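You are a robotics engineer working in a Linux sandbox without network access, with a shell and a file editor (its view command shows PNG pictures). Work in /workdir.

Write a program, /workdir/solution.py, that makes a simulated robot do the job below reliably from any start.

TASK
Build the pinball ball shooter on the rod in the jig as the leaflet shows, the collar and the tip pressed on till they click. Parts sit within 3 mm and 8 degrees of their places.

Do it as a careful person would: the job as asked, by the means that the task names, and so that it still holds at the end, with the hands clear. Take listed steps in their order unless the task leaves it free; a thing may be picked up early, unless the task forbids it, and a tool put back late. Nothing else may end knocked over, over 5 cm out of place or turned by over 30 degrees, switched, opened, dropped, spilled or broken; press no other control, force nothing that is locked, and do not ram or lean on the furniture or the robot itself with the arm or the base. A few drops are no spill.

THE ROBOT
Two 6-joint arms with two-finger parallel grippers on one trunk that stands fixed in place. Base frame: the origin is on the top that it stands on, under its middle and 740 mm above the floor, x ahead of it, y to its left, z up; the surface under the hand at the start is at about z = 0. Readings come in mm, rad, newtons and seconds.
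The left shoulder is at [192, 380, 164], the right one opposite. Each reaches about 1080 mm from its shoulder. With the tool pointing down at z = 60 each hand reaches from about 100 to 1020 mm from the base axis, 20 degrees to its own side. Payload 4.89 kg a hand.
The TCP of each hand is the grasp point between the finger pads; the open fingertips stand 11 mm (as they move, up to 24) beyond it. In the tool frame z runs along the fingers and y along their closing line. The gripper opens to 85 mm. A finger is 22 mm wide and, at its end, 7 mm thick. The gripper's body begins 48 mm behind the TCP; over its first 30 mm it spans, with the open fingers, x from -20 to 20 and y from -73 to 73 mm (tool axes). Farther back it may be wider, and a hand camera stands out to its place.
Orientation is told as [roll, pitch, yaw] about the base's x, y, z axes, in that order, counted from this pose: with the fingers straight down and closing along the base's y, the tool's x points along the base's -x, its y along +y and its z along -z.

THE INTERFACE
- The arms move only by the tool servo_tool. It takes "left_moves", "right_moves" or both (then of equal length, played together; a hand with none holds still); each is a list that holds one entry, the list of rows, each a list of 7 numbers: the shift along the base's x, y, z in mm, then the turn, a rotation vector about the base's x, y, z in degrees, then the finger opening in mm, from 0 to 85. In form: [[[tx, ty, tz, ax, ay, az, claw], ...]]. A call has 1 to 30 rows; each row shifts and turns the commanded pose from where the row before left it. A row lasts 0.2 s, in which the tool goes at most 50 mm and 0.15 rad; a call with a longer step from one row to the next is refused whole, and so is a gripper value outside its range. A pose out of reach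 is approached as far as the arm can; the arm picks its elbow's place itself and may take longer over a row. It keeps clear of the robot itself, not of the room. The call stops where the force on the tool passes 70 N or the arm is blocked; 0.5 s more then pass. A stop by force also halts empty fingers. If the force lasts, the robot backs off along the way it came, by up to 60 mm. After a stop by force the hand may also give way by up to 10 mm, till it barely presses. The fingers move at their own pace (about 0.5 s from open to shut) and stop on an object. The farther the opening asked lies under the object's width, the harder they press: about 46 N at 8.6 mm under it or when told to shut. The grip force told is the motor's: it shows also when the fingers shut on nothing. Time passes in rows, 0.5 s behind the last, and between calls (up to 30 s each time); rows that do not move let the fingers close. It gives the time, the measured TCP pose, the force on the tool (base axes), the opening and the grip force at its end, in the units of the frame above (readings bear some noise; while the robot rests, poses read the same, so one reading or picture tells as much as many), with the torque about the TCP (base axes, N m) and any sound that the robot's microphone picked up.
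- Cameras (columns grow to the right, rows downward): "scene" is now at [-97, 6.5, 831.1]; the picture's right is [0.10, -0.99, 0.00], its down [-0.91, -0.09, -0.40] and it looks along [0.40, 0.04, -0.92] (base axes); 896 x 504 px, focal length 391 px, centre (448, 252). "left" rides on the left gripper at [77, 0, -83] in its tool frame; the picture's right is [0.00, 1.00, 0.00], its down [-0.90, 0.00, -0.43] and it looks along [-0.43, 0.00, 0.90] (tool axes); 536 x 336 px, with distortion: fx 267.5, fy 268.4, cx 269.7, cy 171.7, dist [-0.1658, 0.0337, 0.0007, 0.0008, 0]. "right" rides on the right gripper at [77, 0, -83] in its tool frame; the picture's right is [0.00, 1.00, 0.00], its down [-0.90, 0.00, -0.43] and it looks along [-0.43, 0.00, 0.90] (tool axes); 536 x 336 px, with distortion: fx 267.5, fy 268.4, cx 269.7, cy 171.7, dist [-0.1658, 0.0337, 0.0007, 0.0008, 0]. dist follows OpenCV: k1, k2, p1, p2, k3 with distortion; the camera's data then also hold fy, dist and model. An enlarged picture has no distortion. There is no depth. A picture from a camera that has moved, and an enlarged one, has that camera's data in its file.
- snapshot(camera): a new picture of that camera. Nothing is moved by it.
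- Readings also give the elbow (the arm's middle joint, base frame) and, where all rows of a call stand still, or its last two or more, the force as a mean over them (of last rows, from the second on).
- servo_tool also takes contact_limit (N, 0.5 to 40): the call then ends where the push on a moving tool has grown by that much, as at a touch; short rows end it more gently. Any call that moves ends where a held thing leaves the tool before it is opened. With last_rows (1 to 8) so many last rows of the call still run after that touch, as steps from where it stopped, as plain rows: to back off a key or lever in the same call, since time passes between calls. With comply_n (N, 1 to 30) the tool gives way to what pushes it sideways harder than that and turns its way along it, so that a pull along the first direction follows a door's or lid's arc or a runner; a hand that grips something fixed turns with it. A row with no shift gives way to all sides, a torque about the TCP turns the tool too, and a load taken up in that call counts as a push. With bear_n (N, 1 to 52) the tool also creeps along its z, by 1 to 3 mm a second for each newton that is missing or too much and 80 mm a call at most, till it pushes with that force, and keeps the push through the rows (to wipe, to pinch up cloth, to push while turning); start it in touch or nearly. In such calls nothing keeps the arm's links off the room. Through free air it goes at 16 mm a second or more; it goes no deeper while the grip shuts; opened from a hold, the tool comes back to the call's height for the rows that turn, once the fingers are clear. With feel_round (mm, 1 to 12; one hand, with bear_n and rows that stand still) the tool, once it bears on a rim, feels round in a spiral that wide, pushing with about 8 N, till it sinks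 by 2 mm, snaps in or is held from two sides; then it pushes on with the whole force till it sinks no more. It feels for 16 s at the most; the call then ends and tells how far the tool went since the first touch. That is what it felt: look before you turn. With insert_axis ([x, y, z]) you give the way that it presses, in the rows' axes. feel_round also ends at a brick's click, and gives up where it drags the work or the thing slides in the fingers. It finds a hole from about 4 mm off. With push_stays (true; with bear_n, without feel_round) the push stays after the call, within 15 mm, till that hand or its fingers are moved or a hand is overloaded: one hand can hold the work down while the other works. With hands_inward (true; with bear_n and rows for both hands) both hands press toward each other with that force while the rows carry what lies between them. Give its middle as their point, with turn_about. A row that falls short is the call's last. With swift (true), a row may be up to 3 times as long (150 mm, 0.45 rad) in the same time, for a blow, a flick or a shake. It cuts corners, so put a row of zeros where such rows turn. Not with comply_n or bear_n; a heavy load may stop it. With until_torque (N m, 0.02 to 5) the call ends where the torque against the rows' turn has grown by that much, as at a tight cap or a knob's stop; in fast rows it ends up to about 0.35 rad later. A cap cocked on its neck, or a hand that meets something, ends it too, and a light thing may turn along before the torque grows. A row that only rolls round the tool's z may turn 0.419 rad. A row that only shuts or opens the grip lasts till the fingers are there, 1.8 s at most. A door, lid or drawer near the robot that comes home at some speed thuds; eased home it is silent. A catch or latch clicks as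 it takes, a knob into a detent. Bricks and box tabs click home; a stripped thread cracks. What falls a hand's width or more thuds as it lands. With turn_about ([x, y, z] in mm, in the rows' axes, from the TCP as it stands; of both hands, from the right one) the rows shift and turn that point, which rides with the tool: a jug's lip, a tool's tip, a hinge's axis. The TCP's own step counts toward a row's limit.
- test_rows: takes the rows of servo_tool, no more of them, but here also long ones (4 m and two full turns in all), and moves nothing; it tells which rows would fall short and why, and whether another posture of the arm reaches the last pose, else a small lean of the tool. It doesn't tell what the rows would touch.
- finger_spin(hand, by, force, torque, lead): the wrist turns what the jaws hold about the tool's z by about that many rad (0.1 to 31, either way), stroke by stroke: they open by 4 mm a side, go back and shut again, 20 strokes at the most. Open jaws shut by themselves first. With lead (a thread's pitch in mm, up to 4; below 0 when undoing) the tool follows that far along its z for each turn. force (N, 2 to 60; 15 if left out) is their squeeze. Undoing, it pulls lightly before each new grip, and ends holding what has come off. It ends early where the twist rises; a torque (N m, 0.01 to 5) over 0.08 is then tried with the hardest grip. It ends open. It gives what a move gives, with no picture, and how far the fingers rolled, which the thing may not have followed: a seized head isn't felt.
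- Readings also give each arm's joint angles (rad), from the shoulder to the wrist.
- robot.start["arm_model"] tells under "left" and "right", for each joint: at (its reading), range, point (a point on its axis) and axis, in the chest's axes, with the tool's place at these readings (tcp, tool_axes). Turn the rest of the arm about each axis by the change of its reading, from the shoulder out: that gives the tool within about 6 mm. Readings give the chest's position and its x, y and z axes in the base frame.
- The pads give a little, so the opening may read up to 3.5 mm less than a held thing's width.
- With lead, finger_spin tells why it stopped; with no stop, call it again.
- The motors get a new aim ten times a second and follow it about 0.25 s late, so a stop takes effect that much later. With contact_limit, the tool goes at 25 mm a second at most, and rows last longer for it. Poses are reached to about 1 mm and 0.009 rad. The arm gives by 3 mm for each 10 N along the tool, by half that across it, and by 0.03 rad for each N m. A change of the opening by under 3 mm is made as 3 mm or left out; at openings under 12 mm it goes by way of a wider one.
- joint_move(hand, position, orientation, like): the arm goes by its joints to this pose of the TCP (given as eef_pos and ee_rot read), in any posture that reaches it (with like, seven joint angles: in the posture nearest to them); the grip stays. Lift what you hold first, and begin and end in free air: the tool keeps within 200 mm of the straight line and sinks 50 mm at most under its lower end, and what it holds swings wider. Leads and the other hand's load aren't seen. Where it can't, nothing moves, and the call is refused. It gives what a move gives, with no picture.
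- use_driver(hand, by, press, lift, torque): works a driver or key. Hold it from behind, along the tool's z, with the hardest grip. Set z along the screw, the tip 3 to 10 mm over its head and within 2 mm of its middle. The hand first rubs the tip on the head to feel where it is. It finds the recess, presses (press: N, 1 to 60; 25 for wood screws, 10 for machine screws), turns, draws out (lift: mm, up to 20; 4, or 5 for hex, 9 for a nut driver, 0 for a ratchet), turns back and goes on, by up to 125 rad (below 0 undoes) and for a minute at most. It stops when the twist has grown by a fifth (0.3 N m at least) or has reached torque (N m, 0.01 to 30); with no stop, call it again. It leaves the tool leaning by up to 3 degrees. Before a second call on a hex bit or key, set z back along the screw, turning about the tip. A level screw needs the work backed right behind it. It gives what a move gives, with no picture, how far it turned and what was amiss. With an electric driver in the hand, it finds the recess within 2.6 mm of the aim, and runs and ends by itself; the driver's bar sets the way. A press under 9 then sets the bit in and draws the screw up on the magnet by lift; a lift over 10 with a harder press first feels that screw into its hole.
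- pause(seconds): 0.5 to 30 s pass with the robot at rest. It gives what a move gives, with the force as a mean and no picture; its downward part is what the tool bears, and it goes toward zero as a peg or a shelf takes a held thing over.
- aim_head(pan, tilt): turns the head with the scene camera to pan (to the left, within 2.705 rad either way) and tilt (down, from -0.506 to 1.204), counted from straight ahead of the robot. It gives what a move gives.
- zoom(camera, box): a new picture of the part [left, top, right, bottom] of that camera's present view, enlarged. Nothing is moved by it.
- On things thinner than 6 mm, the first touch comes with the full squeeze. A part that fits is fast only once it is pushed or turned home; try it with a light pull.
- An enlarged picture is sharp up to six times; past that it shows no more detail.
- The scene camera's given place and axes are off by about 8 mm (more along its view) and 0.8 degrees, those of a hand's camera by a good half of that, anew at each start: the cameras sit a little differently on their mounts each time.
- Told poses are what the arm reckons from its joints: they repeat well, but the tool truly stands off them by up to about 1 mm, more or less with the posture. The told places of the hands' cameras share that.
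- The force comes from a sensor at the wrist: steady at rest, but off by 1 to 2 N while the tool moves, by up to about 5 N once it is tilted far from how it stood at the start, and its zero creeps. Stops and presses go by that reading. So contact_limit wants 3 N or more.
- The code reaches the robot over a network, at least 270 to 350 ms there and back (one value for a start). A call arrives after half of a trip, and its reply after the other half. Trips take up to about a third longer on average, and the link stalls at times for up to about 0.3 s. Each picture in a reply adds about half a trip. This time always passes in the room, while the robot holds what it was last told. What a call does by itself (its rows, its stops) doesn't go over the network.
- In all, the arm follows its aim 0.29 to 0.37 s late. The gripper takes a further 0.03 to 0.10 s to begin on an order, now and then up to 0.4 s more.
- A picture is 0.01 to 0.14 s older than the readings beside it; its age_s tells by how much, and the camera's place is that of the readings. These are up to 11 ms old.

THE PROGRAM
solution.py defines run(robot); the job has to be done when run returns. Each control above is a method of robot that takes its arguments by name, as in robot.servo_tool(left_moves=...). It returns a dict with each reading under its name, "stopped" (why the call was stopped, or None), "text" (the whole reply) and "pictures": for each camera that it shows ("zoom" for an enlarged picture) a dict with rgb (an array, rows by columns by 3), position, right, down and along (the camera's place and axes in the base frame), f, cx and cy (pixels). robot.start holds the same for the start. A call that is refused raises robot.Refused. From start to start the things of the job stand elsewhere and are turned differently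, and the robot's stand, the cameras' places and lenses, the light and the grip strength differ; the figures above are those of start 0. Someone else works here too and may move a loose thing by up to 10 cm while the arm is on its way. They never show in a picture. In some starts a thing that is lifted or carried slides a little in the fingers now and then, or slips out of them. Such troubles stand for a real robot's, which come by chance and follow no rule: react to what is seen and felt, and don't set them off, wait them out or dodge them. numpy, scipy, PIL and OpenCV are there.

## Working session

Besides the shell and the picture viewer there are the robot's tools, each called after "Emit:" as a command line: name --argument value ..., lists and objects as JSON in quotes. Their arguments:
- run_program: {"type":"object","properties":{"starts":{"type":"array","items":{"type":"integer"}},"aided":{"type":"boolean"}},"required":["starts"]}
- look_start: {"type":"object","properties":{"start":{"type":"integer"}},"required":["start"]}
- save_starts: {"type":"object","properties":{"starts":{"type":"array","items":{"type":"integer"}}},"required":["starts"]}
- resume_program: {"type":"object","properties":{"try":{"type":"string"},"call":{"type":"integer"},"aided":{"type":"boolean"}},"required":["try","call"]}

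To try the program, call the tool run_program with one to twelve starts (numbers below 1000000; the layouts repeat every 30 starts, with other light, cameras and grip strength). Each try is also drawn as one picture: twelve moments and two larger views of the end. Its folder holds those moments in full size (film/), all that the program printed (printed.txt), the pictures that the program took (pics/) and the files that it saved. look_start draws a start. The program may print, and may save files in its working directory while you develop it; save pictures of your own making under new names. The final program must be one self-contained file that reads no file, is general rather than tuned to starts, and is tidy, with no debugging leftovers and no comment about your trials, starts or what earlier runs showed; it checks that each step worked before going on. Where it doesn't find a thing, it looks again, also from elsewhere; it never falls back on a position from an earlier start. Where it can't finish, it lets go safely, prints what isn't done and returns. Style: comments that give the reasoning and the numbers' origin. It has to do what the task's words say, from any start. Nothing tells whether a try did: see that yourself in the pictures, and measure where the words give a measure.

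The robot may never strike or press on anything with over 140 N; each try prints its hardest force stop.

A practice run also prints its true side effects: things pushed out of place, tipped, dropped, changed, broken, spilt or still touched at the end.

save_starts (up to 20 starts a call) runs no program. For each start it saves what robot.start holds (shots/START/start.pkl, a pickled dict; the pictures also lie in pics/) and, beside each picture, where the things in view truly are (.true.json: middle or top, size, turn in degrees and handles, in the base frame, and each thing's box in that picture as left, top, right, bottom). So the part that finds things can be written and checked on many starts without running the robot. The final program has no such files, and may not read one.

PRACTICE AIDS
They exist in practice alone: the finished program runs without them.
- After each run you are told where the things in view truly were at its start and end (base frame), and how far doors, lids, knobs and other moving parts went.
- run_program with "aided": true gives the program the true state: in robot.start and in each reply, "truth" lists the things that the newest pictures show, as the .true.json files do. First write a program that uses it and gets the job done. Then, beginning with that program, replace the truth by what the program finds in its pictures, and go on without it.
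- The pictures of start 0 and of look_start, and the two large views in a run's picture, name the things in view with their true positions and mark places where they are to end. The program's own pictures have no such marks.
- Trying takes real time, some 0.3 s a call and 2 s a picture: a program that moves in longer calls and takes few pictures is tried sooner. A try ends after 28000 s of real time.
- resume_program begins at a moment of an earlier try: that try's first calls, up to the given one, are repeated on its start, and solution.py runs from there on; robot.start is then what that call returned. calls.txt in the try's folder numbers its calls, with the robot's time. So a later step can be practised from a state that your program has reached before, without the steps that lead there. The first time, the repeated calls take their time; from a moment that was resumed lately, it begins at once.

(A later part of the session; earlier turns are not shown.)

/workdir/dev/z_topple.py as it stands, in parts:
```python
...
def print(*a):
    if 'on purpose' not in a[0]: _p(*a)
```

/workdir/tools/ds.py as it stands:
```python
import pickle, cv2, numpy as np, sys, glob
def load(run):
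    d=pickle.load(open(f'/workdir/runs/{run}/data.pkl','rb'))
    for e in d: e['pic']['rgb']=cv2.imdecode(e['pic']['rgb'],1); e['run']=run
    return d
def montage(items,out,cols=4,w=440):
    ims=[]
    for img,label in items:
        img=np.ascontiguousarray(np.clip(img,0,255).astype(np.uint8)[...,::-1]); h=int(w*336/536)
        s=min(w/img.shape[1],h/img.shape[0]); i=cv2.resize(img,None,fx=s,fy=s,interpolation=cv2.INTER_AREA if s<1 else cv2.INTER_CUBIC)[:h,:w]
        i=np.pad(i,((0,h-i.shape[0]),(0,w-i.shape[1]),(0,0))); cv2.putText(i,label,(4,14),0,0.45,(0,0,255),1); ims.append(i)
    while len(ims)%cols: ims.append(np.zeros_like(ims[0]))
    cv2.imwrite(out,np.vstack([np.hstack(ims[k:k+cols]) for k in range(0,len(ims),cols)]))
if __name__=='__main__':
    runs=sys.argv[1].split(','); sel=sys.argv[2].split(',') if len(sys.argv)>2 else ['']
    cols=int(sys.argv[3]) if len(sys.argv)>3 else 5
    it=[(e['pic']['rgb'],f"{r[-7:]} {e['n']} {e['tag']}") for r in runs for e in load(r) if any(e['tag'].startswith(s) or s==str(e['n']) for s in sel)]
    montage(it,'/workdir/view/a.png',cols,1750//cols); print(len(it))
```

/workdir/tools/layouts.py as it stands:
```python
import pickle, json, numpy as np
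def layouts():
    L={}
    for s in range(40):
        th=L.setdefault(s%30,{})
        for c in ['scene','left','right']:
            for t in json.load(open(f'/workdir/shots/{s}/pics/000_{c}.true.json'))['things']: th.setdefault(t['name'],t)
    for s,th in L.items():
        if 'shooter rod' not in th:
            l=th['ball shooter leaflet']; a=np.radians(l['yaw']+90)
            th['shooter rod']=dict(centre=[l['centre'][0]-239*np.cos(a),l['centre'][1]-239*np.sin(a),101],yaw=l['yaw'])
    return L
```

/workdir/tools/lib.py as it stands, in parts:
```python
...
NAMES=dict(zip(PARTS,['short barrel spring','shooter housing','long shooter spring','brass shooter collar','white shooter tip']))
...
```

```bash
cd /workdir && cat dev/p7_*.py; cat build.sh; cat dev/z_spy.py dev/z_topple.py
```

```text
# --------------------------------------------------------------------------------------
# Building the shooter
# --------------------------------------------------------------------------------------
OVER_ROD = 45.0     # height over the rod's top at which a part arrives and the hand leaves
LOAD = 30.0         # how far a carried part may stand out from the fingertips
# Places to try when a part is held up: the pads centre it, so most lie across their closing line.
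TRIALS = ((0, 0), (1, 0), (-1, 0), (0, 0.9), (0, -0.9), (2, 0), (-2, 0), (1, 0.9), (-1, -0.9), (1, -0.9), (-1, 0.9))


@dataclass
class Load:
    part: Part
    held: Pose          # in the tool frame
    width: float        # the opening that was read on it
    origin: Pose        # where it was taken from


class Builder(Bench):
    def __init__(self, robot):
        super().__init__(robot)
        self.load = None        # what the working hand carries
        self.way_out = None     # while that hand is in a tight spot: the opening and pose to leave by
        self.lifted = set()     # parts that have been in the hand, and so may be on the rod
        self.lost_at = None     # where to start looking for a part that has gone
        self.clicks_before = 0

    def seated(self, part):
        return self.jig @ standing(part.seat * UP, np.pi / 2)

    def stack_up(self, part):
        stack = [solid_of(each, self.seated(each)) for each in PARTS[:PARTS.index(part) + 1]]
        self.room.solids["stack"] = lambda points: np.min([solid(points) for solid in stack], axis=0)

    def holds_load(self):
        """The fingers keep squeezing, so they close further once the part has gone."""
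        return self.load and self.arms.opening(self.hand) > self.load.width - 5

    def withdraw(self):
        """Out of a tight spot by the way the hand came; it lets go unless it is to carry a part."""
        if self.way_out:
            opening, pose = self.way_out
            if not self.load:
                self.arms.fingers(self.hand, opening)
            self.arms.line(self.hand, pose, 20)
            self.way_out = None

    def stand_clear(self):
        """Clears up: a part that is still held goes back to where it was, and the arm to its park."""
        if self.load and not self.holds_load():
            self.load, self.lost_at = None, self.arms.tool(self.hand).at
        self.withdraw()
        if self.load:
            self.set_down(self.load.origin)
        if self.planner:
            self.arms.park(self.hand)

    def let_go(self):
        """The last resort for a part that can't be put back: straight down till it touches."""
        if self.load:
            tool = self.arms.tool(self.hand)
            self.load, self.way_out = None, (self.load.width + 12, tool)
            self.arms.shift(self.hand, -tool.at[2] * UP, 4, contact_limit=4)
        self.stand_clear()

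    def pick(self, part, grip):
        """Whether the part is in the hand; if not, another grip has to be planned. A last look
        from just over the part, unless it is hidden from there, shows whether it is still in its
        place, and corrects the aim."""
        hand, planned = self.hand, grip.tool @ grip.held
        way = way_up(grip.tool.axes, grip.slant)
        rise = hover_height(part, planned) * way
        self.arms.fingers(hand, grip.opening)
        if not self.arms.reach(hand, grip.tool.shifted(rise), then=[grip.tool]):
            return False
        self.lost_at = self.forget(part).at
        pose = planned
        if not self.planner.blind(part, planned, [grip.tool], grip.slant)[0]:
            view = self.eyes.picture(hand, middle_of(part, planned), frame_height(part))
            pose, merit = recognise(view, part, planned, 6)
            if merit < 1:
                raise Setback("it is no longer where it was seen")
        tool = pose @ grip.held.inverted()
        if stride(step_between(grip.tool, tool)) > 40 or np.linalg.norm(tool.at - grip.tool.at) > 4:
            self.place(part, pose)
            return False
        self.arms.line(hand, tool.shifted(rise))
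        self.way_out = grip.opening, tool.shifted(rise + 15 * way)
        if self.arms.line(hand, tool, 5, contact_limit=8) or self.arms.short_of(hand, tool) > 6:
            raise Setback("the fingers didn't get down beside it")
        # The pads give by up to 3.5 mm.
        width = self.arms.fingers(hand, 0)
        if not -4.2 < width - grip.width < 2:
            raise Setback(f"the fingers shut to {width:.0f} mm, which isn't its width")
        held = self.arms.tool(hand).inverted() @ pose
        self.load = Load(part, held.shifted([0, -middle_of(part, held)[1], 0]), width, pose)
        self.lifted.add(part)
        self.clicks_before = self.arms.clicks
        self.withdraw()
        return True

    def set_down(self, pose):
        hand, part = self.hand, self.load.part
        tool, rise = pose @ self.load.held.inverted(), (hover_height(part, pose) + 15) * UP
        if not self.arms.reach(hand, tool.shifted(rise), LOAD, then=[tool]):
            raise Setback("there is no way to put it down")
        self.way_out = self.load.width + 12, tool.shifted(rise)
        self.arms.line(hand, tool.shifted(-UP), 4, contact_limit=5)
        if not self.holds_load():
            raise Setback("it has slipped out of the fingers")
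        self.load = None
        self.place(part, pose)
        self.withdraw()

    def go_over_rod(self, ways, rise, depth, load=0.0):
        """To `rise` over the first of the tool poses that can be reached and lowered by `depth`."""
        for tool, _ in ways[:8]:
            if self.arms.reach(self.hand, tool.shifted(rise * UP), load, then=[tool.shifted(-depth * UP)]):
                return tool
        raise Setback("there is no way to the rod")

    def feel_down(self, tool, depth, slack, pitch, pace, limit):
        """Lowers the hand to `depth` under the pose `tool`. Where it is held up more than `slack`
        short of that, it lifts a little and tries again to one side. The pose that worked, or None."""
        closing = tool.axes[:, 1]
        for across, along in TRIALS:
            aim = tool.shifted(pitch * (across * np.cross(closing, UP) + along * closing))
            self.arms.line(self.hand, aim.shifted((self.arms.tool(self.hand).at - aim.at) * UP), 5)
            self.arms.line(self.hand, aim.shifted(-depth * UP), pace, contact_limit=limit)
            if self.arms.tool(self.hand).at[2] < aim.at[2] - depth + slack:
                return aim
            self.arms.shift(self.hand, 4 * UP)
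        return None

    def slip_in_hand(self):
        """How far the held part is off where it should be, square to its axis."""
        part, tool = self.load.part, self.arms.tool(self.hand)
        pose, closing = tool @ self.load.held, tool.axes[:, 1]
        view = self.eyes.picture(self.hand, middle_of(part, pose), 0.7 * frame_height(part))
        seen, match = settle(view, SHAPES[part], pose, slides([np.cross(closing, UP)], 5) + slides([closing], 1))
        return (seen.at - pose.at) * (match > 0.6 * LEAST_MATCH[part])

    def thread(self):
        """Leads the held part over the rod's top and down to its seat, or as far as the hand can go."""
        hand, part = self.hand, self.load.part
        ways, depth = self.planner.onto_rod(hand, part, self.load.held)
        tool = self.go_over_rod(ways, OVER_ROD, depth, LOAD)
        self.way_out = 2 * part.radius + 16, tool.shifted(OVER_ROD * UP)
        self.arms.line(hand, tool.shifted(14 * UP), 15)
        if not self.holds_load():
            raise Setback("it has slipped out of the fingers")
        # The rod's chamfer catches even the collar from 1.5 mm off. The tip rubs with up to 7 N.
        tool = self.feel_down(tool.shifted(-self.slip_in_hand()), 7, 2, 1.8, 1.2, 10 if part is TIP else 4)
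        if tool is None:
            raise Setback("it doesn't go over the rod's top")
        self.load, self.lost_at = None, self.jig.at
        self.way_out = 2 * part.radius + 16, tool.shifted(OVER_ROD * UP)
        self.stack_up(part)
        # It may catch on the step where the rod grows from 8 to 9.5 mm.
        self.feel_down(tool, depth, 8, 0.7, *((2, 12) if part is TIP else (5, 7)))
        self.withdraw()

    def find_on_rod(self, part):
        """The part's pose at about its seat, seen from one of up to three sides, or None. There
        the rod and the neighbours hide some of its edges."""
        seat, views = self.seated(part), []
        while len(views) < 3:
            view = self.eyes.look(self.hand, middle_of(part, seat), frame_height(part), 260, (45, 35, 55),
                                  ignore=ON_JIG, unlike=views)
            if view is None:
                break
            sideways = unit(np.cross(view.camera.at - seat.at, UP))
            pose, match = settle(view, SHAPES[part], seat, slides([UP], 7) + slides([sideways], 1.5)
                                 + (spin(90) if part is HOUSING else []))
            if match > 0.75 * LEAST_MATCH[part]:
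                self.stack_up(part)
                return pose
            views.append(view)
        return None

    def fit(self, part):
        """From the table onto the rod; first to an open spot, if it lies too awkwardly."""
        if part in self.lifted and part not in self.places and self.find_on_rod(part):
            return
        for _ in range(15):
            if part not in self.places:
                lost = self.lost_at is not None
                self.survey(PARTS[PARTS.index(part):], self.lost_at * [1, 1, 0] if lost else self.jig.at, lost)
            if part not in self.places:
                raise DeadEnd("it is nowhere to be seen")
            grip = self.planner.plan(part, self.places[part])
            if grip is None:
                raise DeadEnd("neither hand can get at it")
            self.planner.tried.append(grip)
            self.use(grip.hand)
            if not self.pick(part, grip):
                continue
            if grip.goal:
                self.set_down(grip.goal)
                continue
            self.thread()
            if self.find_on_rod(part):
                return
            raise Setback("it isn't to be seen on the rod")
        raise Setback("no grip has worked so far")

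    def straighten(self):
        """Turns the housing till its flange lies along the jig, to half of the 8 degrees allowed."""
        hand, seat, opening = self.hand, self.seated(HOUSING), 2 * HOUSING.radius + 16
        for _ in range(5):
            pose = self.find_on_rod(HOUSING)
            if pose is None:
                raise Setback("it isn't to be seen on the rod")
            error = wrap(bearing(pose.axes[:, 0]) - bearing(seat.axes[:, 0]), np.pi)
            if abs(error) < np.radians(4):
                return
            # The TCP goes along a chord, which up to 0.5 rad is as good as the arc round the rod.
            back = seat @ standing([0, 0, 0], np.clip(-error, -0.5, 0.5)) @ seat.inverted()
            rise = ROD_TOP + OVER_ROD - HOUSING.seat
            tools = [tool for tool, _, _ in grip_poses(HOUSING, seat, True)
                     if lowest_on_rod(HOUSING, tool.inverted() @ seat) == HOUSING.seat]
            rises = np.linspace(0, rise, 6)
            after = self.planner.column(hand, [back @ tool for tool in tools], rises, opening, ("rod", "stack"))
            tools = [tool for tool, leeway in zip(tools, after) if leeway >= 1]
            self.arms.fingers(hand, opening)
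            tool = self.go_over_rod(self.planner.down_the_rod(hand, tools, rises, opening) if tools else [], rise, 0)
            self.way_out = opening, tool.shifted(rise * UP)
            if self.arms.line(hand, tool, 5, contact_limit=8):
                raise Setback("the fingers didn't get down beside it")
            self.arms.fingers(hand, 2 * HOUSING.radius - 4)
            self.way_out = opening, back @ tool.shifted(rise * UP)
            self.arms.line(hand, back @ tool, 15)
            self.withdraw()
        raise Setback("it doesn't stay straight")

    def press(self, part):
        """Straight down with both fingertips: astride the rod on the collar, shut on the tip. A
        push fit takes up to 45 N, so the push grows to 52 N, by the 10 N that 3 mm of give make."""
        hand, (wide, narrow) = self.hand, (20, 11) if part is COLLAR else (0, 0)
        at = self.jig.place((part.seat + part.length + finger_reach(narrow)) * UP)
        tools = [Pose(at, attitude(azimuth, 0)) for azimuth in AZIMUTHS]
        self.arms.fingers(hand, wide)
        tool = self.go_over_rod(self.planner.down_the_rod(hand, tools, (60, 0), 20), 60, 0)
        self.way_out = wide, tool.shifted(60 * UP)
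        self.arms.line(hand, tool.shifted(12 * UP), 8)
        self.arms.fingers(hand, narrow)
        unloaded = self.arms.force(hand)[2]
        if not self.arms.line(hand, tool.shifted(-6 * UP), 2, contact_limit=4):
            raise Setback("the fingertips didn't meet it")
        for _ in range(10):
            push, clicked = self.arms.force(hand)[2] - unloaded, self.arms.clicks > self.clicks_before
            if push > (20 if clicked else 52):
                break
            self.arms.play(hand, [np.r_[-1.5 * UP, 0, 0, 0]] * 2)
        proud = self.arms.tool(hand).at[2] - at[2]
        self.arms.shift(hand, 10 * UP)
        self.withdraw()
        if self.arms.clicks == self.clicks_before:
            raise Setback("it didn't click")
        if abs(proud) > 3:
            raise Setback(f"it clicked, but is felt {proud:.0f} mm off its seat")

    def persist(self, name, step, *arguments):
        """Tries a step till it has worked, or can't. Whether it has."""
        for attempt in range(8):
            try:
                if attempt:
                    self.stand_clear()
                step(*arguments)
                return True
            except Setback as setback:
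                print(f"To {name}: {setback}; trying again.")
            except DeadEnd as dead_end:
                print(f"Can't {name}: {dead_end}.")
                break
        return False


def run(robot):
    builder = Builder(robot)
    steps = [("find the jig", builder.take_stock),
             ("fit the short spring", builder.fit, SHORT_SPRING),
             ("fit the housing", builder.fit, HOUSING),
             ("set the housing straight", builder.straighten),
             ("fit the long spring", builder.fit, LONG_SPRING),
             ("fit the collar", builder.fit, COLLAR),
             ("press the collar on", builder.press, COLLAR),
             ("keep the housing straight", builder.straighten),
             ("fit the tip", builder.fit, TIP),
             ("press the tip on", builder.press, TIP)]
    while steps and builder.persist(*steps[0]):
        del steps[0]
    clear = builder.persist("stand clear", builder.stand_clear) or builder.persist("let go", builder.let_go)
    undone = [step[0] for step in steps] + ["stand clear"] * (not clear)
    print("Not done: " + ", ".join(undone) + "." if undone else "The shooter is built.")
#!/bin/bash
cd /workdir; cat dev/p[0-9]_*.py "$@" > solution.py; python -m py_compile solution.py && wc -l solution.py


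# ---- dev only ----
import pickle, sys, time, traceback
np.set_printoptions(precision=1,suppress=True,linewidth=200)
NAMES=dict(zip((*PARTS,BLOCK,JIG),['short barrel spring','shooter housing','long shooter spring','brass shooter collar','white shooter tip','spring peg block','shooter rod']))
LOG=[]
class Spy:
    def __init__(s,robot):
        s.r=robot; s.start=robot.start; s.Refused=robot.Refused; s.T={t['name']:t for t in robot.start.get('truth',[])}; s.data=[]; s.n=0; s.last=dict(robot.start); s.now={}
    def test_rows(s,**k):
        r=s.r.test_rows(**k); s.n+=1
        if 'fall short' in r['text']: say('test_rows',r['text'][:200].replace('\n',' '))
        return r
    def servo_tool(s,**k):
        r=s.r.servo_tool(**k); s.n+=1; s.last.update(r)
        extra=[l for l in r['text'].split('\n') if not l.startswith(('left','right','chest','clock','head','stops so')) and 'as was asked' not in l]
        if extra: say('  !',[e[:160] for e in extra])
        return r
    def zoom(s,**k):
        r=s.r.zoom(**k); s.n+=1; s.now={t['name']:t for t in r.get('truth',[])}; s.T.update(s.now)
        p=dict(r['pictures']['zoom']); p['rgb']=cv2.imencode('.png',np.ascontiguousarray(p['rgb']))[1]; h=k['camera']
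        f=sys._getframe(2); direct=f.f_code.co_name!='look'
        if not direct: f=f.f_back
        L=f.f_locals; part=L['lead'].thing if f.f_code.co_name=='confirm' else L.get('part'); tag=f.f_code.co_name
        tag={'sweep':'tile','readings':'blob'}.get(tag,tag)
        m=B.eyes.mounts[h]
        s.data.append(dict(n=s.n,tag=tag+(' '+part.name if part and tag!='tile' else ''),hand=h,pic=p,truth=dict(s.T),now=list(s.now),mount=(m.at,m.axes),
            poses={a:(b.at,b.axes) for a,b in [*L.items(),('lead',getattr(L.get('lead'),'pose',None))] if isinstance(b,Pose)},read={a:b for a,b in s.last.items() if a.startswith(('left','right','clock'))}))
        return r
def say(*a): LOG.append(f"[{S.n} {S.last['clock']:.0f}s] "+' '.join(map(str,a)))
def err(part,pose):
    t=S.T.get(NAMES[part])
    if not t: return ''
    d=middle_of(part,pose)-t['centre']; yaw=np.degrees(bearing(pose.axes[:,0 if pose.upright else 2]))
    return f"err {d}"+(f" dyaw {wrap(yaw-t['yaw'],180 if pose.upright else 360):.0f}" if part in (HOUSING,BLOCK) or not pose.upright else '')+(f" tilt {t['tilt']}" if t['tilt'] not in (0,90) else '')
def hook(owner,name,after):
    get,put=(owner.__getitem__,owner.__setitem__) if isinstance(owner,dict) else (lambda n:getattr(owner,n),lambda n,v:setattr(owner,n,v))
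    f=get(name)
    def g(*a,**k):
        r=f(*a,**k); after(r,*a,**k); return r
    put(name,g)
G=globals(); LASTFIT=[]
hook(G,'settle',lambda r,*a,**k:LASTFIT.__setitem__(slice(None),[*LASTFIT[-1:],r]))
def _rec(r,v,p,g,reach):
    tag=S.data[-1]['tag']
    if tag.startswith(('confirm','pick')): say(' ',tag.split()[0],p.name,'|' if r[0].upright else '-',f'{r[1]*LEAST_MATCH[p]:.2f}','' if r[1]>1 else 'NO',err(p,r[0]),'' if right_colour(v,p,r[0]) else 'BADCOLOUR',*([f'both {LASTFIT[0][1]:.2f} {LASTFIT[1][1]:.2f} groove {groove_depth(v,LASTFIT[0][0]):.2f} {groove_depth(v,LASTFIT[1][0]):.2f}'] if p is TIP else []))
hook(G,'recognise',_rec)
hook(Bench,'readings',lambda r,b,blob,*a:say('   blob',blob.round(),[f'{l.thing.name[:5]}{"|" if l.pose.upright else "-"}{l.merit:.2f}' for l in r]))
hook(G,'adjust',lambda r,seen,m,j:say('adjust',len(seen),'jig',r[1].at[:2],S.T.get('shooter rod',{}).get('centre'),'mount',(m.inverted()@r[0]).at,'miss',r[2]))
hook(G,'fit_leaflet',lambda r,*a:say(f'leaflet {r[1]:.2f}',a[1].inverted().place(r[0].at)))
hook(Bench,'find_jig',lambda r,b:say('jig',r.at,f'{LASTFIT[-1][1]:.2f}'))
hook(Bench,'survey',lambda r,b,*a:say('surveyed',[p.name for p in b.places],'tiles',sum(e['tag']=='tile' for e in S.data)))
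hook(Planner,'plan',lambda g,pl,p,pose:say('PLAN',p.name,pose.at,'upright' if pose.upright else 'lying',g and (g.hand,round(np.degrees(np.arcsin(g.tool.axes[2,0]))),g.width,g.opening,g.slant,round(g.cost,1),g.goal and g.goal.at)))
hook(Builder,'pick',lambda r,b,p,g:say('  picked',r and (b.load.width,b.arms.opening(b.hand))))
hook(Builder,'slip_in_hand',lambda r,b:say('  slip',r,f'{LASTFIT[-1][1]:.2f}',err(b.load.part,(b.arms.tool(b.hand)@b.load.held).shifted(r))))
hook(Builder,'feel_down',lambda r,b,tool,depth,*a:say('  feel',round(depth),r and (r.at-tool.at)[:2],'at',b.arms.tool(b.hand).at-tool.at,'F',b.arms.force(b.hand)))
hook(Builder,'find_on_rod',lambda r,b,p:say('  on rod',p.name,f'{LASTFIT[-1][1]:.2f}',r and (f'{r.at[2]-p.seat:.1f}',err(p,r),f"{np.degrees(wrap(bearing(r.axes[:,0])-bearing(b.jig.axes[:,1]),np.pi)):.1f}")))
hook(Builder,'press',lambda r,b,p:say('  pressed',p.name,b.arms.clicks))
_shift=Arms.shift
def shift(s,hand,by,*a,**k):
    f=sys._getframe(1)
    if f.f_code.co_name=='press': say('  proud',round(f.f_locals['proud'],1),'push',round(f.f_locals['push']),'op',s.opening(hand))
    return _shift(s,hand,by,*a,**k)
Arms.shift=shift
hook(Eyes,'face',lambda r,e,h,pt,*a,**k:r or say('  no viewpoint',pt,a[0]))
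_run=run; _print=print; _init=Builder.__init__
def __init(s,robot):
    global B; B=s; _init(s,robot)
Builder.__init__=__init
def print(*a): _print(f"[{S.n}]",*a); say('>>>',*a)
def run(robot):
    global S; S=Spy(robot); t0=time.time()
    try: _run(S)
    except Exception: say(traceback.format_exc()); _print('CRASH',traceback.format_exc()[-150:])
    say('real',round(time.time()-t0),'cpu',round(time.process_time()))
    open('log.txt','w').write('\n'.join(LOG)+'\n'); pickle.dump(S.data,open('data.pkl','wb'))
DROPPED=set(); _pick=Builder.pick
def pick(b,part,grip):
    r=_pick(b,part,grip)
    if r and part not in DROPPED and part is not TIP:
        DROPPED.add(part); rng=np.random.default_rng(int(abs(b.arms.readings['left_eef_pos'][0])*1000+S.n))
        lean=np.arcsin(grip.tool.axes[2,0])
        for _ in range(300):
            at=b.load.origin.at*[1,1,0]+rng.uniform(0,110)*heading(rng.uniform(0,7))+rng.uniform(65,85)*UP
            if min(f(at*[1,1,0]+10*UP) for n,f in b.room.solids.items() if n!='table')<45 or b.jig.inverted().place(at)[0]<-200: continue
            tool=Pose(at,attitude(rng.uniform(0,7),lean-np.radians(rng.uniform(70,100))))
            if b.room.leeway(b.hand,inverse(b.hand,tool.at,tool.axes),40)[0]>1.5 and b.arms.reach(b.hand,tool,LOAD): break
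        say('DROP',part.name,'from',b.arms.tool(b.hand).at)
        b.arms.claw[b.hand]=40; b.arms.play(b.hand,[b.arms.REST]*3); b.arms.claw[b.hand]=0; b.arms.play(b.hand,[b.arms.REST])
        raise Setback('(dropped on purpose)')
    return r
Builder.pick=pick
hook(Bench,'survey',lambda r,b,parts,*a:say('   truth',{k:v for k,v in S.T.get(NAMES[parts[0]],{}).items() if k in('centre','tilt','foot_top_z')}))
_p=print
def print(*a):
    if 'on purpose' not in a[0]: _p(*a)
```

```bash
cd /workdir && ./build.sh && ls runs | tail -5
```

```text
1730 solution.py
021_start24
021_start28
021_start29
021_start5
021_start7
```

Emit:
run_program --starts '[40,41,42,43]'

```text
start 40: the program ran to its end; ended at 393 s after 212 calls; force stops 0; side effects: none; picture: runs/022_start40/film.png
truly, at the start (base frame, mm): short barrel spring middle [136.0, 122.0, 10.0], turned -114.0 degrees; shooter housing middle [184.0, -155.0, 23.0], turned -49.0 degrees; long shooter spring middle [168.0, 292.0, 44.0], turned -95.0 degrees; brass shooter collar middle [274.0, 342.0, 5.0], turned -50.0 degrees; white shooter tip middle [230.0, -236.0, 8.0], turned 103.0 degrees; ball shooter leaflet middle [466.0, 122.0, 133.0], turned -78.0 degrees; shooter rod middle [232.0, 74.0, 101.0], turned -78.0 degrees
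truly, at the end (base frame, mm): short barrel spring middle [233.0, 74.0, 42.0], turned -131.0 degrees; shooter housing middle [232.0, 74.0, 74.0], turned -77.0 degrees; long shooter spring middle [232.0, 74.0, 130.0], turned -83.0 degrees; brass shooter collar middle [232.0, 74.0, 169.0], turned -62.0 degrees; white shooter tip middle [232.0, 74.0, 192.0], turned -66.0 degrees
The shooter is built.

start 41: the program ran to its end; ended at 388 s after 208 calls; force stops 0; side effects: none; picture: runs/022_start41/film.png
truly, at the start (base frame, mm): short barrel spring middle [124.0, 133.0, 10.0], turned 161.0 degrees; shooter housing middle [363.0, -192.0, 23.0], turned 58.0 degrees; white shooter tip middle [273.0, -152.0, 8.0], turned -178.0 degrees; ball shooter leaflet middle [466.0, 122.0, 133.0], turned -78.0 degrees; shooter rod middle [232.0, 74.0, 101.0], turned -78.0 degrees; spring peg block middle [57.0, 218.0, 10.0], turned -97.0 degrees
truly, at the end (base frame, mm): shooter housing middle [233.0, 74.0, 74.0], turned 101.0 degrees; long shooter spring middle [233.0, 74.0, 130.0], turned -116.0 degrees; brass shooter collar middle [232.0, 74.0, 169.0], turned 40.0 degrees; white shooter tip middle [232.0, 74.0, 192.0], turned -60.0 degrees
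The shooter is built.

start 42: the program ran to its end; ended at 520 s after 299 calls; force stops 0; side effects: none; picture: runs/022_start42/film.png
truly, at the start (base frame, mm): short barrel spring middle [323.0, 395.0, 10.0], turned -54.0 degrees; shooter housing middle [256.0, -199.0, 23.0], turned -28.0 degrees; long shooter spring middle [236.0, 359.0, 44.0], turned -101.0 degrees; brass shooter collar middle [87.0, 34.0, 5.0], turned 152.0 degrees; white shooter tip middle [147.0, -11.0, 8.0], turned 53.0 degrees; brass post nut middle [154.0, 827.0, 63.0], turned -78.0 degrees; playfield leaflet middle [345.0, 812.0, 133.0], turned -78.0 degrees; ball shooter leaflet middle [466.0, 122.0, 133.0], turned -78.0 degrees; new cover middle [76.0, 944.0, 16.0], turned -78.0 degrees; cover rest middle [68.0, 949.0, 7.0], turned -78.0 degrees; shooter rod middle [232.0, 74.0, 101.0], turned -78.0 degrees; scrap tray middle [146.0, 567.0, 13.0], turned -78.0 degrees; cracked cover middle [50.0, 1046.0, 2.0], turned -78.0 degrees
truly, at the end (base frame, mm): short barrel spring middle [232.0, 73.0, 42.0], turned 174.0 degrees; shooter housing middle [232.0, 75.0, 74.0], turned -77.0 degrees; long shooter spring middle [232.0, 74.0, 130.0], turned -103.0 degrees; brass shooter collar middle [232.0, 74.0, 169.0], turned 127.0 degrees; white shooter tip middle [232.0, 74.0, 192.0], turned -125.0 degrees
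To fit the short spring: a move was stopped: stopped in row 5 (right hand): the held thing left the tool; the commanded pose is now the measured one; trying again.
The shooter is built.

start 43: the program ran to its end; ended at 251 s after 140 calls; force stops 0; side effects: none; picture: runs/022_start43/film.png
truly, at the start (base frame, mm): short barrel spring middle [136.0, 129.0, 10.0], turned 97.0 degrees; shooter housing middle [281.0, -173.0, 23.0], turned 16.0 degrees; long shooter spring middle [159.0, 316.0, 44.0], turned -68.0 degrees; brass shooter collar middle [167.0, 224.0, 15.0], turned 69.0 degrees; white shooter tip middle [228.0, -11.0, 8.0], turned 11.0 degrees; ball shooter leaflet middle [466.0, 122.0, 133.0], turned -78.0 degrees; shooter rod middle [232.0, 74.0, 101.0], turned -78.0 degrees; spring peg block middle [178.0, 270.0, 10.0], turned -68.0 degrees; scrap tray middle [146.0, 567.0, 13.0], turned -78.0 degrees
truly, at the end (base frame, mm): short barrel spring middle [232.0, 74.0, 42.0], turned 71.0 degrees; shooter housing middle [232.0, 73.0, 74.0], turned 102.0 degrees; long shooter spring middle [232.0, 74.0, 130.0], turned -54.0 degrees; brass shooter collar middle [167.0, 224.0, 15.0], turned 69.0 degrees; white shooter tip middle [228.0, -11.0, 8.0], turned 11.0 degrees
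Can't fit the collar: neither hand can get at it.
Not done: fit the collar, press the collar on, keep the housing straight, fit the tip, press the tip on.
```

View /workdir/runs/022_start43/film.png

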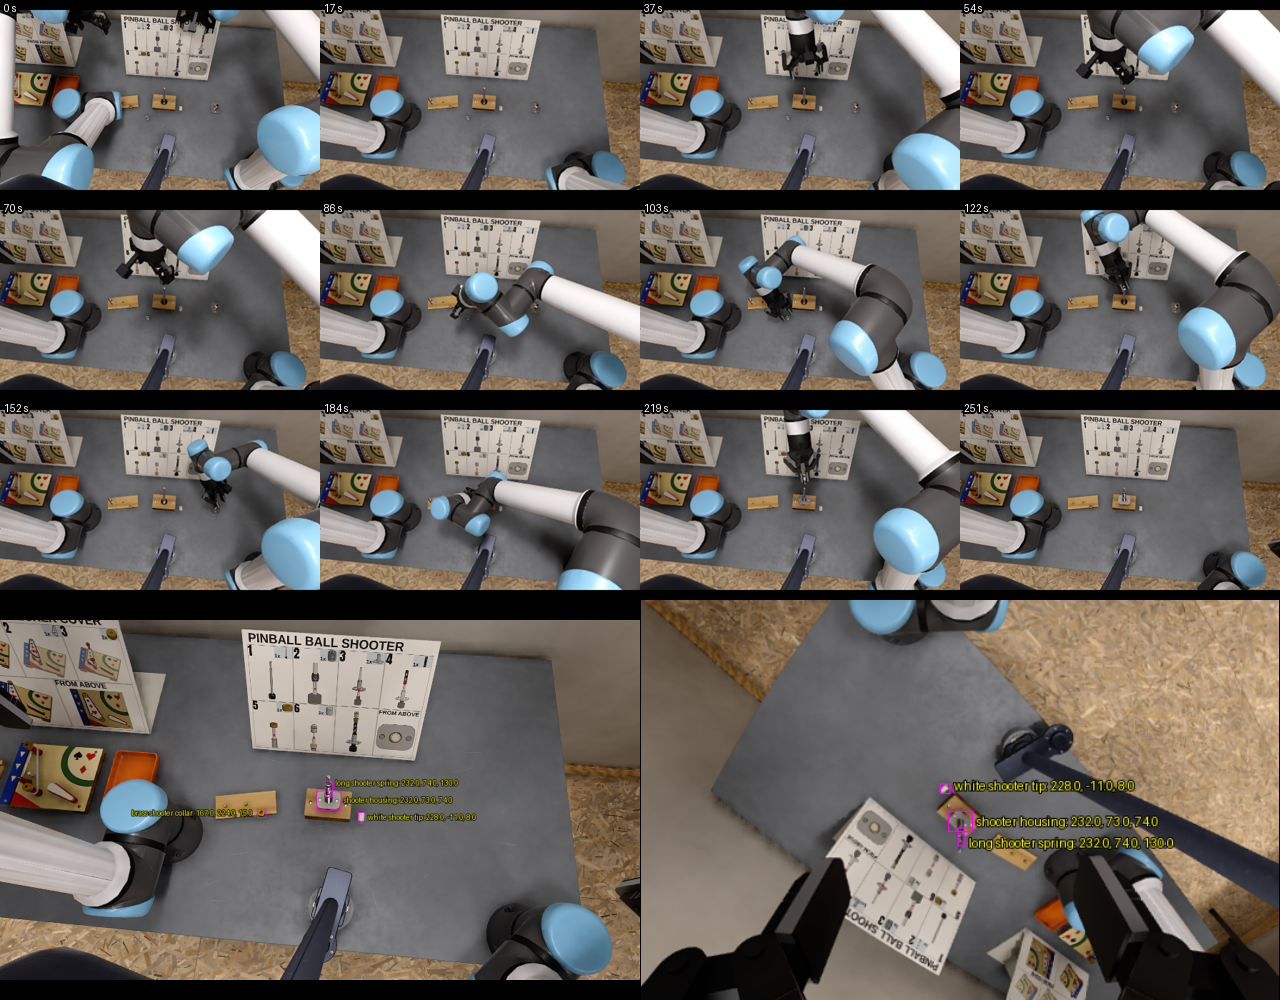

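```bash
cd /workdir && cat tools/lib.py tools/t_plan.py tools/t_mc.py /tmp/why.py; ls runs/022_start43 runs/022_start43/pics | head -50; tail -5 runs/022_start43/calls.txt | cut -c1-300
```

```text
import sys,time,pickle,glob,os; sys.path[:0]=['/workdir/tools']
for f in sorted(glob.glob('/workdir/dev/p[0-9]_*.py')): exec(compile(open(f).read(),f,'exec'))
from ds import load, montage
from layouts import layouts
np.set_printoptions(precision=2,suppress=True,linewidth=200)
NAMES=dict(zip(PARTS,['short barrel spring','shooter housing','long shooter spring','brass shooter collar','white shooter tip']))
def true_pose(part,t):
    c=np.array(t['centre'],float)
    return standing([*c[:2],t['foot_top_z'][0]],np.radians(t['yaw'])) if t['tilt']<45 else lying(part,c-part.radius*UP,np.radians(t['yaw']))
def tool_of(e,h=None):
    h=h or e['hand']; r=e['read']; return Pose(np.array(r[h+'_eef_pos']),Rotation.from_euler('xyz',r[h+'_ee_rot']).as_matrix()@TOOL_DOWN)
def world(th,e=None):
    room=Room(); r=th['shooter rod']; jig=standing([*r['centre'][:2],0],np.radians(r['yaw']+90)); furnish(room,jig)
    t=th['ball shooter leaflet']; a=np.radians(t['yaw']+90); room.solids['leaflet']=easel(np.array(t['centre'])*[1,1,0]-97*heading(a),a)
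    if 'spring peg block' in th: t=th['spring peg block']; b=standing(np.array(t['centre'])*[1,1,0],np.radians(t['yaw'])); room.solids['block']=solid_of(BLOCK,b); room.solids['pegs']=pegs_of(b)
    poses={p:true_pose(p,th[n]) for p,n in NAMES.items() if n in th and th[n]['centre'][2]<46 and np.linalg.norm(np.array(th[n]['centre'][:2])-jig.at[:2])>5}
    for p in poses: room.solids[p.name]=solid_of(p,poses[p])
    if e: room.joints={h:np.delete(e['read'][h+'_joint angles'],2) for h in HANDS}; room.parks=dict(room.joints)
    return room,jig,poses
RUNS=['010_start1','010_start4']+[f'011_start{k}' for k in (0,2,3,5,6,7,8,9,10,11,12,13)]
def told_mount(e): return tool_of(e).inverted()@told_pose(e['pic'])
def view_of(e,mount=None):
    v=View(e['pic'],tool_of(e),mount or told_mount(e)); v.raw=e['pic']['rgb']; return v
def draw(v,items,k=2):
    im=cv2.resize(v.raw,None,fx=k,fy=k,interpolation=cv2.INTER_CUBIC)
    for shape,pose,*col in items:
        px,t=shape.outline(v,pose.at[None],pose.axes[None])
        for p in px[0][np.abs(t[0])>1e-6]: cv2.circle(im,(int((p.real+.5)*k*4),int((p.imag+.5)*k*4)),6,col[0] if col else (255,0,255),-1,cv2.LINE_AA,2)
    return im
def true_jig(d):
    r=d[-1]['truth']['shooter rod']; return standing([*r['centre'][:2],0],np.radians(r['yaw']+90))
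def calibrated(d,tags=('calib','jigmid'),verbose=False):
    jig=true_jig(d); out={}
    for h in HANDS:
        E=[e for e in d if e['hand']==h and e['tag'] in tags]
        if len(E)<3: continue
        m=told_mount([e for e in d if e['hand']==h][0]); seen=[s for e in E for s in sightings(view_of(e,m),jig)]
        mount,j,miss=adjust(seen,m,jig); out[h]=mount; out['jig']=j
        c=m.inverted()@mount
        if verbose: print(d[0]['run'],h,len(seen),'/',3*len(E),'jig',(j.at-jig.at)[:2],f'{np.degrees(bearing(j.axes[:,0])):.2f}',c.at,Rotation.from_matrix(c.axes).as_rotvec(degrees=True),miss)
    return out
def dataset(runs=RUNS):
    f='/workdir/view/calib.pkl'; C=pickle.load(open(f,'rb')) if os.path.exists(f) else {}
    for run in runs:
        d=load(run)
        if 'shooter rod' not in d[-1]['truth']: continue
        if run not in C: C[run]={k:(p.at,p.axes) for k,p in calibrated(d,('calib','jigmid','jigfar')).items()}; pickle.dump(C,open(f,'wb'))
        for e in d:
            e['mount']=Pose(*C[run][e['hand']]) if e['hand'] in C[run] else told_mount(e); e['jig']=Pose(*C[run]['jig']); e['d']=d
            e['part']=next((p for p in PARTS if e['tag'].endswith(p.name)),None)
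            yield e
def crop(v,im,point,mm,k=2):
    c=v.project(point); h=v.scale(point)*mm/2; M=np.array([[1,0,-(c.real+.5-h*1.6)*k],[0,1,-(c.imag+.5-h)*k]])
    return cv2.warpAffine(im,M,(int(3.2*h*k),int(2*h*k)))
def newset(pattern):
    for f in sorted(glob.glob(f'/workdir/runs/{pattern}/data.pkl')):
        d=load(f.split('/')[-2])
        for e in d:
            if 'poses' not in e: break
            e['mount']=Pose(*e['mount']); e['poses']={k:Pose(*v) for k,v in e['poses'].items()}; e['d']=d
            e['part']=next((p for p in (*PARTS,BLOCK) if e['tag'].endswith(p.name)),None)
            yield e
exec(open('/workdir/tools/lib.py').read())
for s,th in layouts().items():
    if len(sys.argv)>1 and str(s) not in sys.argv[1:] or s==21: continue
    room,jig,poses=world(th); d=pickle.load(open(f'/workdir/shots/{s}/start.pkl','rb'))
    room.joints={h:np.array([d[h+'_joint angles'][0],*FOLDED]) for h in HANDS}
    hand=min(HANDS,key=lambda h:abs(np.linalg.norm(SHOULDER*MIRROR[h]-jig.at)-560))
    pl=Planner(room,jig,hand); t0=time.time(); pl.choose_parks(); room.joints=dict(room.parks)
    o=f"{s:2d}"
    for p,pose in poses.items():
        g=pl.plan(p,pose); o+=' | '+p.name[:3]+' '
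        if g is None: o+='NONE'
        else:
            pl.hand=g.hand
            o+=f"{g.hand[0]} {np.degrees(np.arcsin(g.tool.axes[2,0])):.0f} o{g.opening-g.width:.0f} c{g.cost:.1f}"+(f' MOVE w{g.width:.0f} {np.linalg.norm(g.goal.at-pose.at):.0f}' if g.goal else f' f{lowest_on_rod(p,g.held)-p.seat:.0f}')
            t=g.tool.shifted(hover_height(p,pose)*UP); w=room.route(g.hand,inverse(g.hand,t.at,t.axes)[0],g.opening)
            if w is None: o+=' NOROUTE'
        del room.solids[p.name]
        if g and not g.goal:
            t=g.tool.shifted((hover_height(p,pose)+15)*UP); room.joints[g.hand]=inverse(g.hand,t.at,t.axes)[0]; t=pl.onto_rod(g.hand,p,g.held)[0][0][0].shifted(45*UP)
            if room.route(g.hand,inverse(g.hand,t.at,t.axes)[0],g.width,30) is None: o+=' NOCARRY'
            room.joints=dict(room.parks)
        if p is HOUSING: room.solids['stack']=solid_of(HOUSING,standing(jig.place(51*UP),bearing(jig.axes[:,1])))
    print(o,f'{time.time()-t0:.0f}s',flush=True)
exec(open('/workdir/tools/lib.py').read())
L=layouts(); L[21]=load('017_start21')[-1]['truth']
def case(seed,mode):
    rng=np.random.default_rng(seed); s=seed%30; th=L[s]; room,jig,poses=world(th); d=pickle.load(open(f'/workdir/shots/{s}/start.pkl','rb'))
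    if not poses: return None
    room.joints={h:np.array([d[h+'_joint angles'][0],*FOLDED]) for h in HANDS}
    hand=min(HANDS,key=lambda h:abs(np.linalg.norm(SHOULDER*MIRROR[h]-jig.at)-560))
    pl=Planner(room,jig,hand); pl.choose_parks(); room.joints=dict(room.parks)
    cand=[p for p in poses if mode=='moved' or p is not TIP]
    if not cand: return None
    p=cand[rng.integers(len(cand))]; k=PARTS.index(p)
    for q in PARTS[:k+1]: room.solids.pop(q.name,None)
    st=[solid_of(q,jig@standing(q.seat*UP,np.pi/2)) for q in PARTS[:k]]
    if st: room.solids['stack']=lambda x:np.min([f(x) for f in st],axis=0)
    for _ in range(200):
        g=poses[p].at*[1,1,0]+rng.uniform(*((50,100) if mode=='moved' else (5,80)))*heading(rng.uniform(0,7))
        on='block' in room.solids and room.solids['block'](g+5*UP)<=0; g=g+10*on*UP
        pose=lying(p,g,rng.uniform(0,7),rng.integers(2) if p is HOUSING else 0) if p is TIP or mode=='lying' else standing(g,rng.uniform(0,7))
        pts=pose.place(SHAPES[p].rows[:,0])
        if min(f(pts).min() for n,f in [*room.solids.items(),*enumerate(ARM_BASES)] if n!='table' and not(on and n=='block'))>(5 if mode=='moved' else 1) and -310<jig.inverted().place(g)[0]: break
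    else: return None
    room.solids[p.name]=solid_of(p,pose); return pl,p,pose
if __name__=='__main__':
    mode=sys.argv[1]; R={}
    for seed in (range(*map(int,sys.argv[2].split(':'))) if ':' in sys.argv[2] else map(int,sys.argv[2].split(','))):
        c=case(seed,mode)
        if not c: continue
        pl,p,pose=c; t0=time.time(); g=pl.plan(p,pose)
        R.setdefault(p.name,Counter())['none' if g is None else 'move' if g.goal else 'direct']+=1
        if g is None or time.time()-t0>20:
            pts=pose.place(SHAPES[p].rows[:,0]); near=sorted((round(f(pts).min()),str(n)) for n,f in [*pl.room.solids.items(),*enumerate(ARM_BASES)] if n not in('table',p.name))[:2]
            print(seed,p.name,'NONE' if g is None else 'slow',pose.at.round(),near,'grips',len(pl.grips(p,pose,True)),len(pl.grips(p,pose,False)),f'{time.time()-t0:.0f}s',flush=True)
    print(mode,{k:dict(v) for k,v in R.items()})
import sys; A=sys.argv[1:]; __name__='x'; exec(open('/workdir/tools/t_mc.py').read())
for seed in map(int,A[1].split(',')):
    pl,p,pose=case(seed,A[0]); print('---',seed,p.name,pose.at.round(),pose.axes[:,2],'jig',pl.jig.at[:2],round(np.degrees(bearing(pl.jig.axes[:,0])))); out=[]
    for tool,w,c in grip_poses(p,pose,False):
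        for h in HANDS:
            rises=np.linspace(0,hover_height(p,pose)+15,5); J=inverse(h,tool.at+rises[:,None]*UP,tool.axes)
            if np.isnan(J).any(): continue
            lw=pl.room.leeway(h,J,w+6,(p.name,),['table','block'],True); out.append((lw.min(),h,tool,w,J[lw.argmin()],lw.argmin()))
    print(len(out),'in range')
    for lw,h,tool,w,J,k in sorted(out,key=lambda o:-o[0])[:3]:
        cl,g=pl.room.clearances(h,J,w+6,(p.name,),['table','block'],True); i=(cl[0]/g).argmin(); c,r,_=bubbles(h,J,w+6)
        who=min((f(c[0,i]),n) for n,f in pl.room.solids.items() if n!=p.name)
        print(f'  {lw:.2f}',h,'lean',round(np.degrees(np.arcsin(tool.axes[2,0]))),'rise',k,'sphere',i,'clear',round(cl[0,i],1),who[1],round(who[0]-r[i],1))
runs/022_start43:
calls.txt
film
film.png
pics
printed.txt
solution.py

runs/022_start43/pics:
000_left.json
000_left.png
000_right.json
000_right.png
000_scene.json
000_scene.png
009_zoom.json
009_zoom.png
010_zoom.json
010_zoom.png
017_zoom.json
017_zoom.png
021_zoom.json
021_zoom.png
026_zoom.json
026_zoom.png
030_zoom.json
030_zoom.png
033_zoom.json
033_zoom.png
037_zoom.json
037_zoom.png
041_zoom.json
041_zoom.png
042_zoom.json
042_zoom.png
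043_zoom.json
043_zoom.png
044_zoom.json
044_zoom.png
045_zoom.json
045_zoom.png
046_zoom.json
046_zoom.png
047_zoom.json
047_zoom.png
049_zoom.json
049_zoom.png
050_zoom.json
050_zoom.png
051_zoom.json
136 242.6 s servo_tool
137 244.3 s servo_tool
138 244.6 s zoom
139 246.2 s test_rows
140 250.8 s servo_tool
```

```bash
cd /workdir && cat > /tmp/a.py <<'EOF'
exec(open('/workdir/tools/lib.py').read())
L=layouts()
for s in (10,11,12,13):
    print(s,{k.split()[-1]+k[:2]:(np.array(v['centre']).round().tolist(),v['yaw']) for k,v in L[s].items() if k in list(NAMES.values())+['shooter rod','spring peg block']})
EOF
python /tmp/a.py; OMP_NUM_THREADS=1 python tools/t_plan.py 13; tail -22 runs/022_start43/calls.txt; ls runs/022_start43/pics | grep png | tr '\n' ' '
```

```text
10 {'springsh': ([136.0, 122.0, 10.0], -114.0), 'housingsh': ([184.0, -155.0, 23.0], -49.0), 'collarbr': ([274.0, 342.0, 5.0], -50.0), 'tipwh': ([230.0, -236.0, 8.0], 103.0), 'rodsh': ([232.0, 74.0, 101.0], -78.0)}
11 {'springsh': ([124.0, 133.0, 10.0], 161.0), 'housingsh': ([363.0, -192.0, 23.0], 58.0), 'collarbr': ([83.0, -29.0, 5.0], 59.0), 'tipwh': ([273.0, -152.0, 8.0], -178.0), 'rodsh': ([232.0, 74.0, 101.0], -78.0), 'blocksp': ([57.0, 218.0, 10.0], -97.0)}
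12 {'springsh': ([323.0, 395.0, 10.0], -54.0), 'housingsh': ([256.0, -199.0, 23.0], -28.0), 'springlo': ([236.0, 359.0, 44.0], -101.0), 'collarbr': ([87.0, 34.0, 5.0], 152.0), 'tipwh': ([147.0, -11.0, 8.0], 53.0), 'rodsh': ([232.0, 74.0, 101.0], -78.0)}
13 {'springsh': ([136.0, 129.0, 10.0], 97.0), 'housingsh': ([281.0, -173.0, 23.0], 16.0), 'springlo': ([159.0, 316.0, 44.0], -68.0), 'collarbr': ([167.0, 224.0, 15.0], 69.0), 'tipwh': ([228.0, -11.0, 8.0], 11.0), 'blocksp': ([178.0, 270.0, 10.0], -68.0), 'rodsh': ([232.0, 74.0, 101.0], -78.0)}
13 | sho r 40 o16 c0.2 f37 | hou r 40 o16 c0.3 f0 | lon r 40 o16 c0.2 f0 | col r 40 o16 c0.2 f0 | tip r -12 o6 c2.5 f0 3s
119 205.6 s servo_tool
120 206.1 s zoom
121 207.7 s servo_tool
122 211.6 s servo_tool
123 213.0 s servo_tool
124 215.0 s servo_tool
125 215.6 s test_rows
126 219.5 s servo_tool
127 221.3 s servo_tool
128 221.7 s zoom
129 223.4 s servo_tool
130 228.2 s servo_tool
131 229.6 s servo_tool
132 234.6 s servo_tool
133 236.0 s servo_tool
134 238.8 s servo_tool
135 239.2 s test_rows
136 242.6 s servo_tool
137 244.3 s servo_tool
138 244.6 s zoom
139 246.2 s test_rows
140 250.8 s servo_tool
000_left.png 000_right.png 000_scene.png 009_zoom.png 010_zoom.png 017_zoom.png 021_zoom.png 026_zoom.png 030_zoom.png 033_zoom.png 037_zoom.png 041_zoom.png 042_zoom.png 043_zoom.png 044_zoom.png 045_zoom.png 046_zoom.png 047_zoom.png 049_zoom.png 050_zoom.png 051_zoom.png 052_zoom.png 053_zoom.png 055_zoom.png 056_zoom.png 057_zoom.png 058_zoom.png 059_zoom.png 063_zoom.png 064_zoom.png 068_zoom.png 069_zoom.png 073_zoom.png 076_zoom.png 080_zoom.png 081_zoom.png 085_zoom.png 090_zoom.png 101_zoom.png 114_zoom.png 119_zoom.png 128_zoom.png 140_zoom.png 144_zoom.png 149_zoom.png 158_zoom.png 169_zoom.png 
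```

```bash
cd /workdir && ./build.sh dev/z_spy.py && cat tools/show.sh
```

```text
1807 solution.py
#!/bin/bash
# show.sh run from to
awk -v a=$2 -v b=$3 '{n=substr($1,2)+0; if(n>=a&&n<=b) print}' /workdir/runs/$1/log.txt | grep -vE "${4:-blob|confirm}" | sed -E 's/np.float64//g; s/To fit the //; s/a move was stopped: stopped in//; s/; the commanded.*//; s/ [0-9]+s\]/]/' | uniq | cut -c1-${5:-170}
```

Emit:
run_program --starts '[43]' --aided true

```text
start 43: the program ran to its end; ended at 246 s after 136 calls; force stops 0; side effects: none; picture: runs/023_start43/film.png
truly, at the start (base frame, mm): short barrel spring middle [136.0, 129.0, 10.0], turned 97.0 degrees; shooter housing middle [281.0, -173.0, 23.0], turned 16.0 degrees; long shooter spring middle [159.0, 316.0, 44.0], turned -68.0 degrees; brass shooter collar middle [167.0, 224.0, 15.0], turned 69.0 degrees; white shooter tip middle [228.0, -11.0, 8.0], turned 11.0 degrees; ball shooter leaflet middle [466.0, 122.0, 133.0], turned -78.0 degrees; shooter rod middle [232.0, 74.0, 101.0], turned -78.0 degrees; spring peg block middle [178.0, 270.0, 10.0], turned -68.0 degrees; scrap tray middle [146.0, 567.0, 13.0], turned -78.0 degrees
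truly, at the end (base frame, mm): short barrel spring middle [232.0, 74.0, 42.0], turned 92.0 degrees; shooter housing middle [232.0, 74.0, 74.0], turned 101.0 degrees; long shooter spring middle [232.0, 73.0, 130.0], turned -55.0 degrees; brass shooter collar middle [167.0, 224.0, 15.0], turned 69.0 degrees; white shooter tip middle [228.0, -11.0, 8.0], turned 11.0 degrees
[134] Can't fit the collar: neither hand can get at it.
[136] Not done: fit the collar, press the collar on, keep the housing straight, fit the tip, press the tip on.
```

```bash
cd /workdir && tools/show.sh 023_start43 0 200 'xxxx' | grep -iE "collar|block|blob|survey|PLAN" 
```

```text
[29]   confirm block | 0.89  err [-1.6 -1.1 -5. ] dyaw 1 
[33]    blob [ 296. -196.    8.] ['housi|1.55', 'tip-0.91']
[34]    blob [136. 123.   8.] ['long |2.46', 'short|1.97']
[35]    blob [ 266. -164.    8.] ['housi|1.45']
[36]    blob [216.  71.  36.] []
[37]    blob [160. 335.  18.] ['long |1.72', 'short|1.10']
[38]    blob [171. 214.  18.] ['colla|1.65', 'short|1.39']
[39]    blob [241.  -8.   8.] ['tip-1.20', 'short|0.93']
[40]    blob [222. 118.  36.] []
[41]    blob [219. -13.   8.] ['tip-1.19', 'short|0.93']
[42]    blob [60. 14.  8.] []
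[43]    blob [240.  30.  36.] []
[44]    blob [183. 194.  18.] []
[45]    blob [225. 211.  18.] []
[46]    blob [176. 261.  18.] []
[47]    blob [152. 302.  18.] ['long |1.67']
[48]    blob [250. 131.  36.] []
[58]   confirm collar | 0.69  err [  4.3  -2.8 -10. ] 
[65] surveyed ['block', 'short spring', 'long spring', 'collar', 'housing', 'tip'] tiles 2
[65] PLAN short spring [134.6 128.    0. ] upright ('right', 40, 18.0, 34.0, 0.0, (0.2), None)
[87] PLAN housing [ 279.5 -173.2    0. ] upright ('right', 40, 18.5, 34.5, 0.0, (0.2), None)
[112] PLAN long spring [158.  315.6  10. ] upright ('right', 40, 14.0, 30.0, 0.0, (0.2), None)
[134] PLAN collar [171.3 221.2   0. ] upright None
[134] >>> Can't fit the collar: neither hand can get at it.
[136] >>> Not done: fit the collar, press the collar on, keep the housing straight, fit the tip, press the tip on.
```

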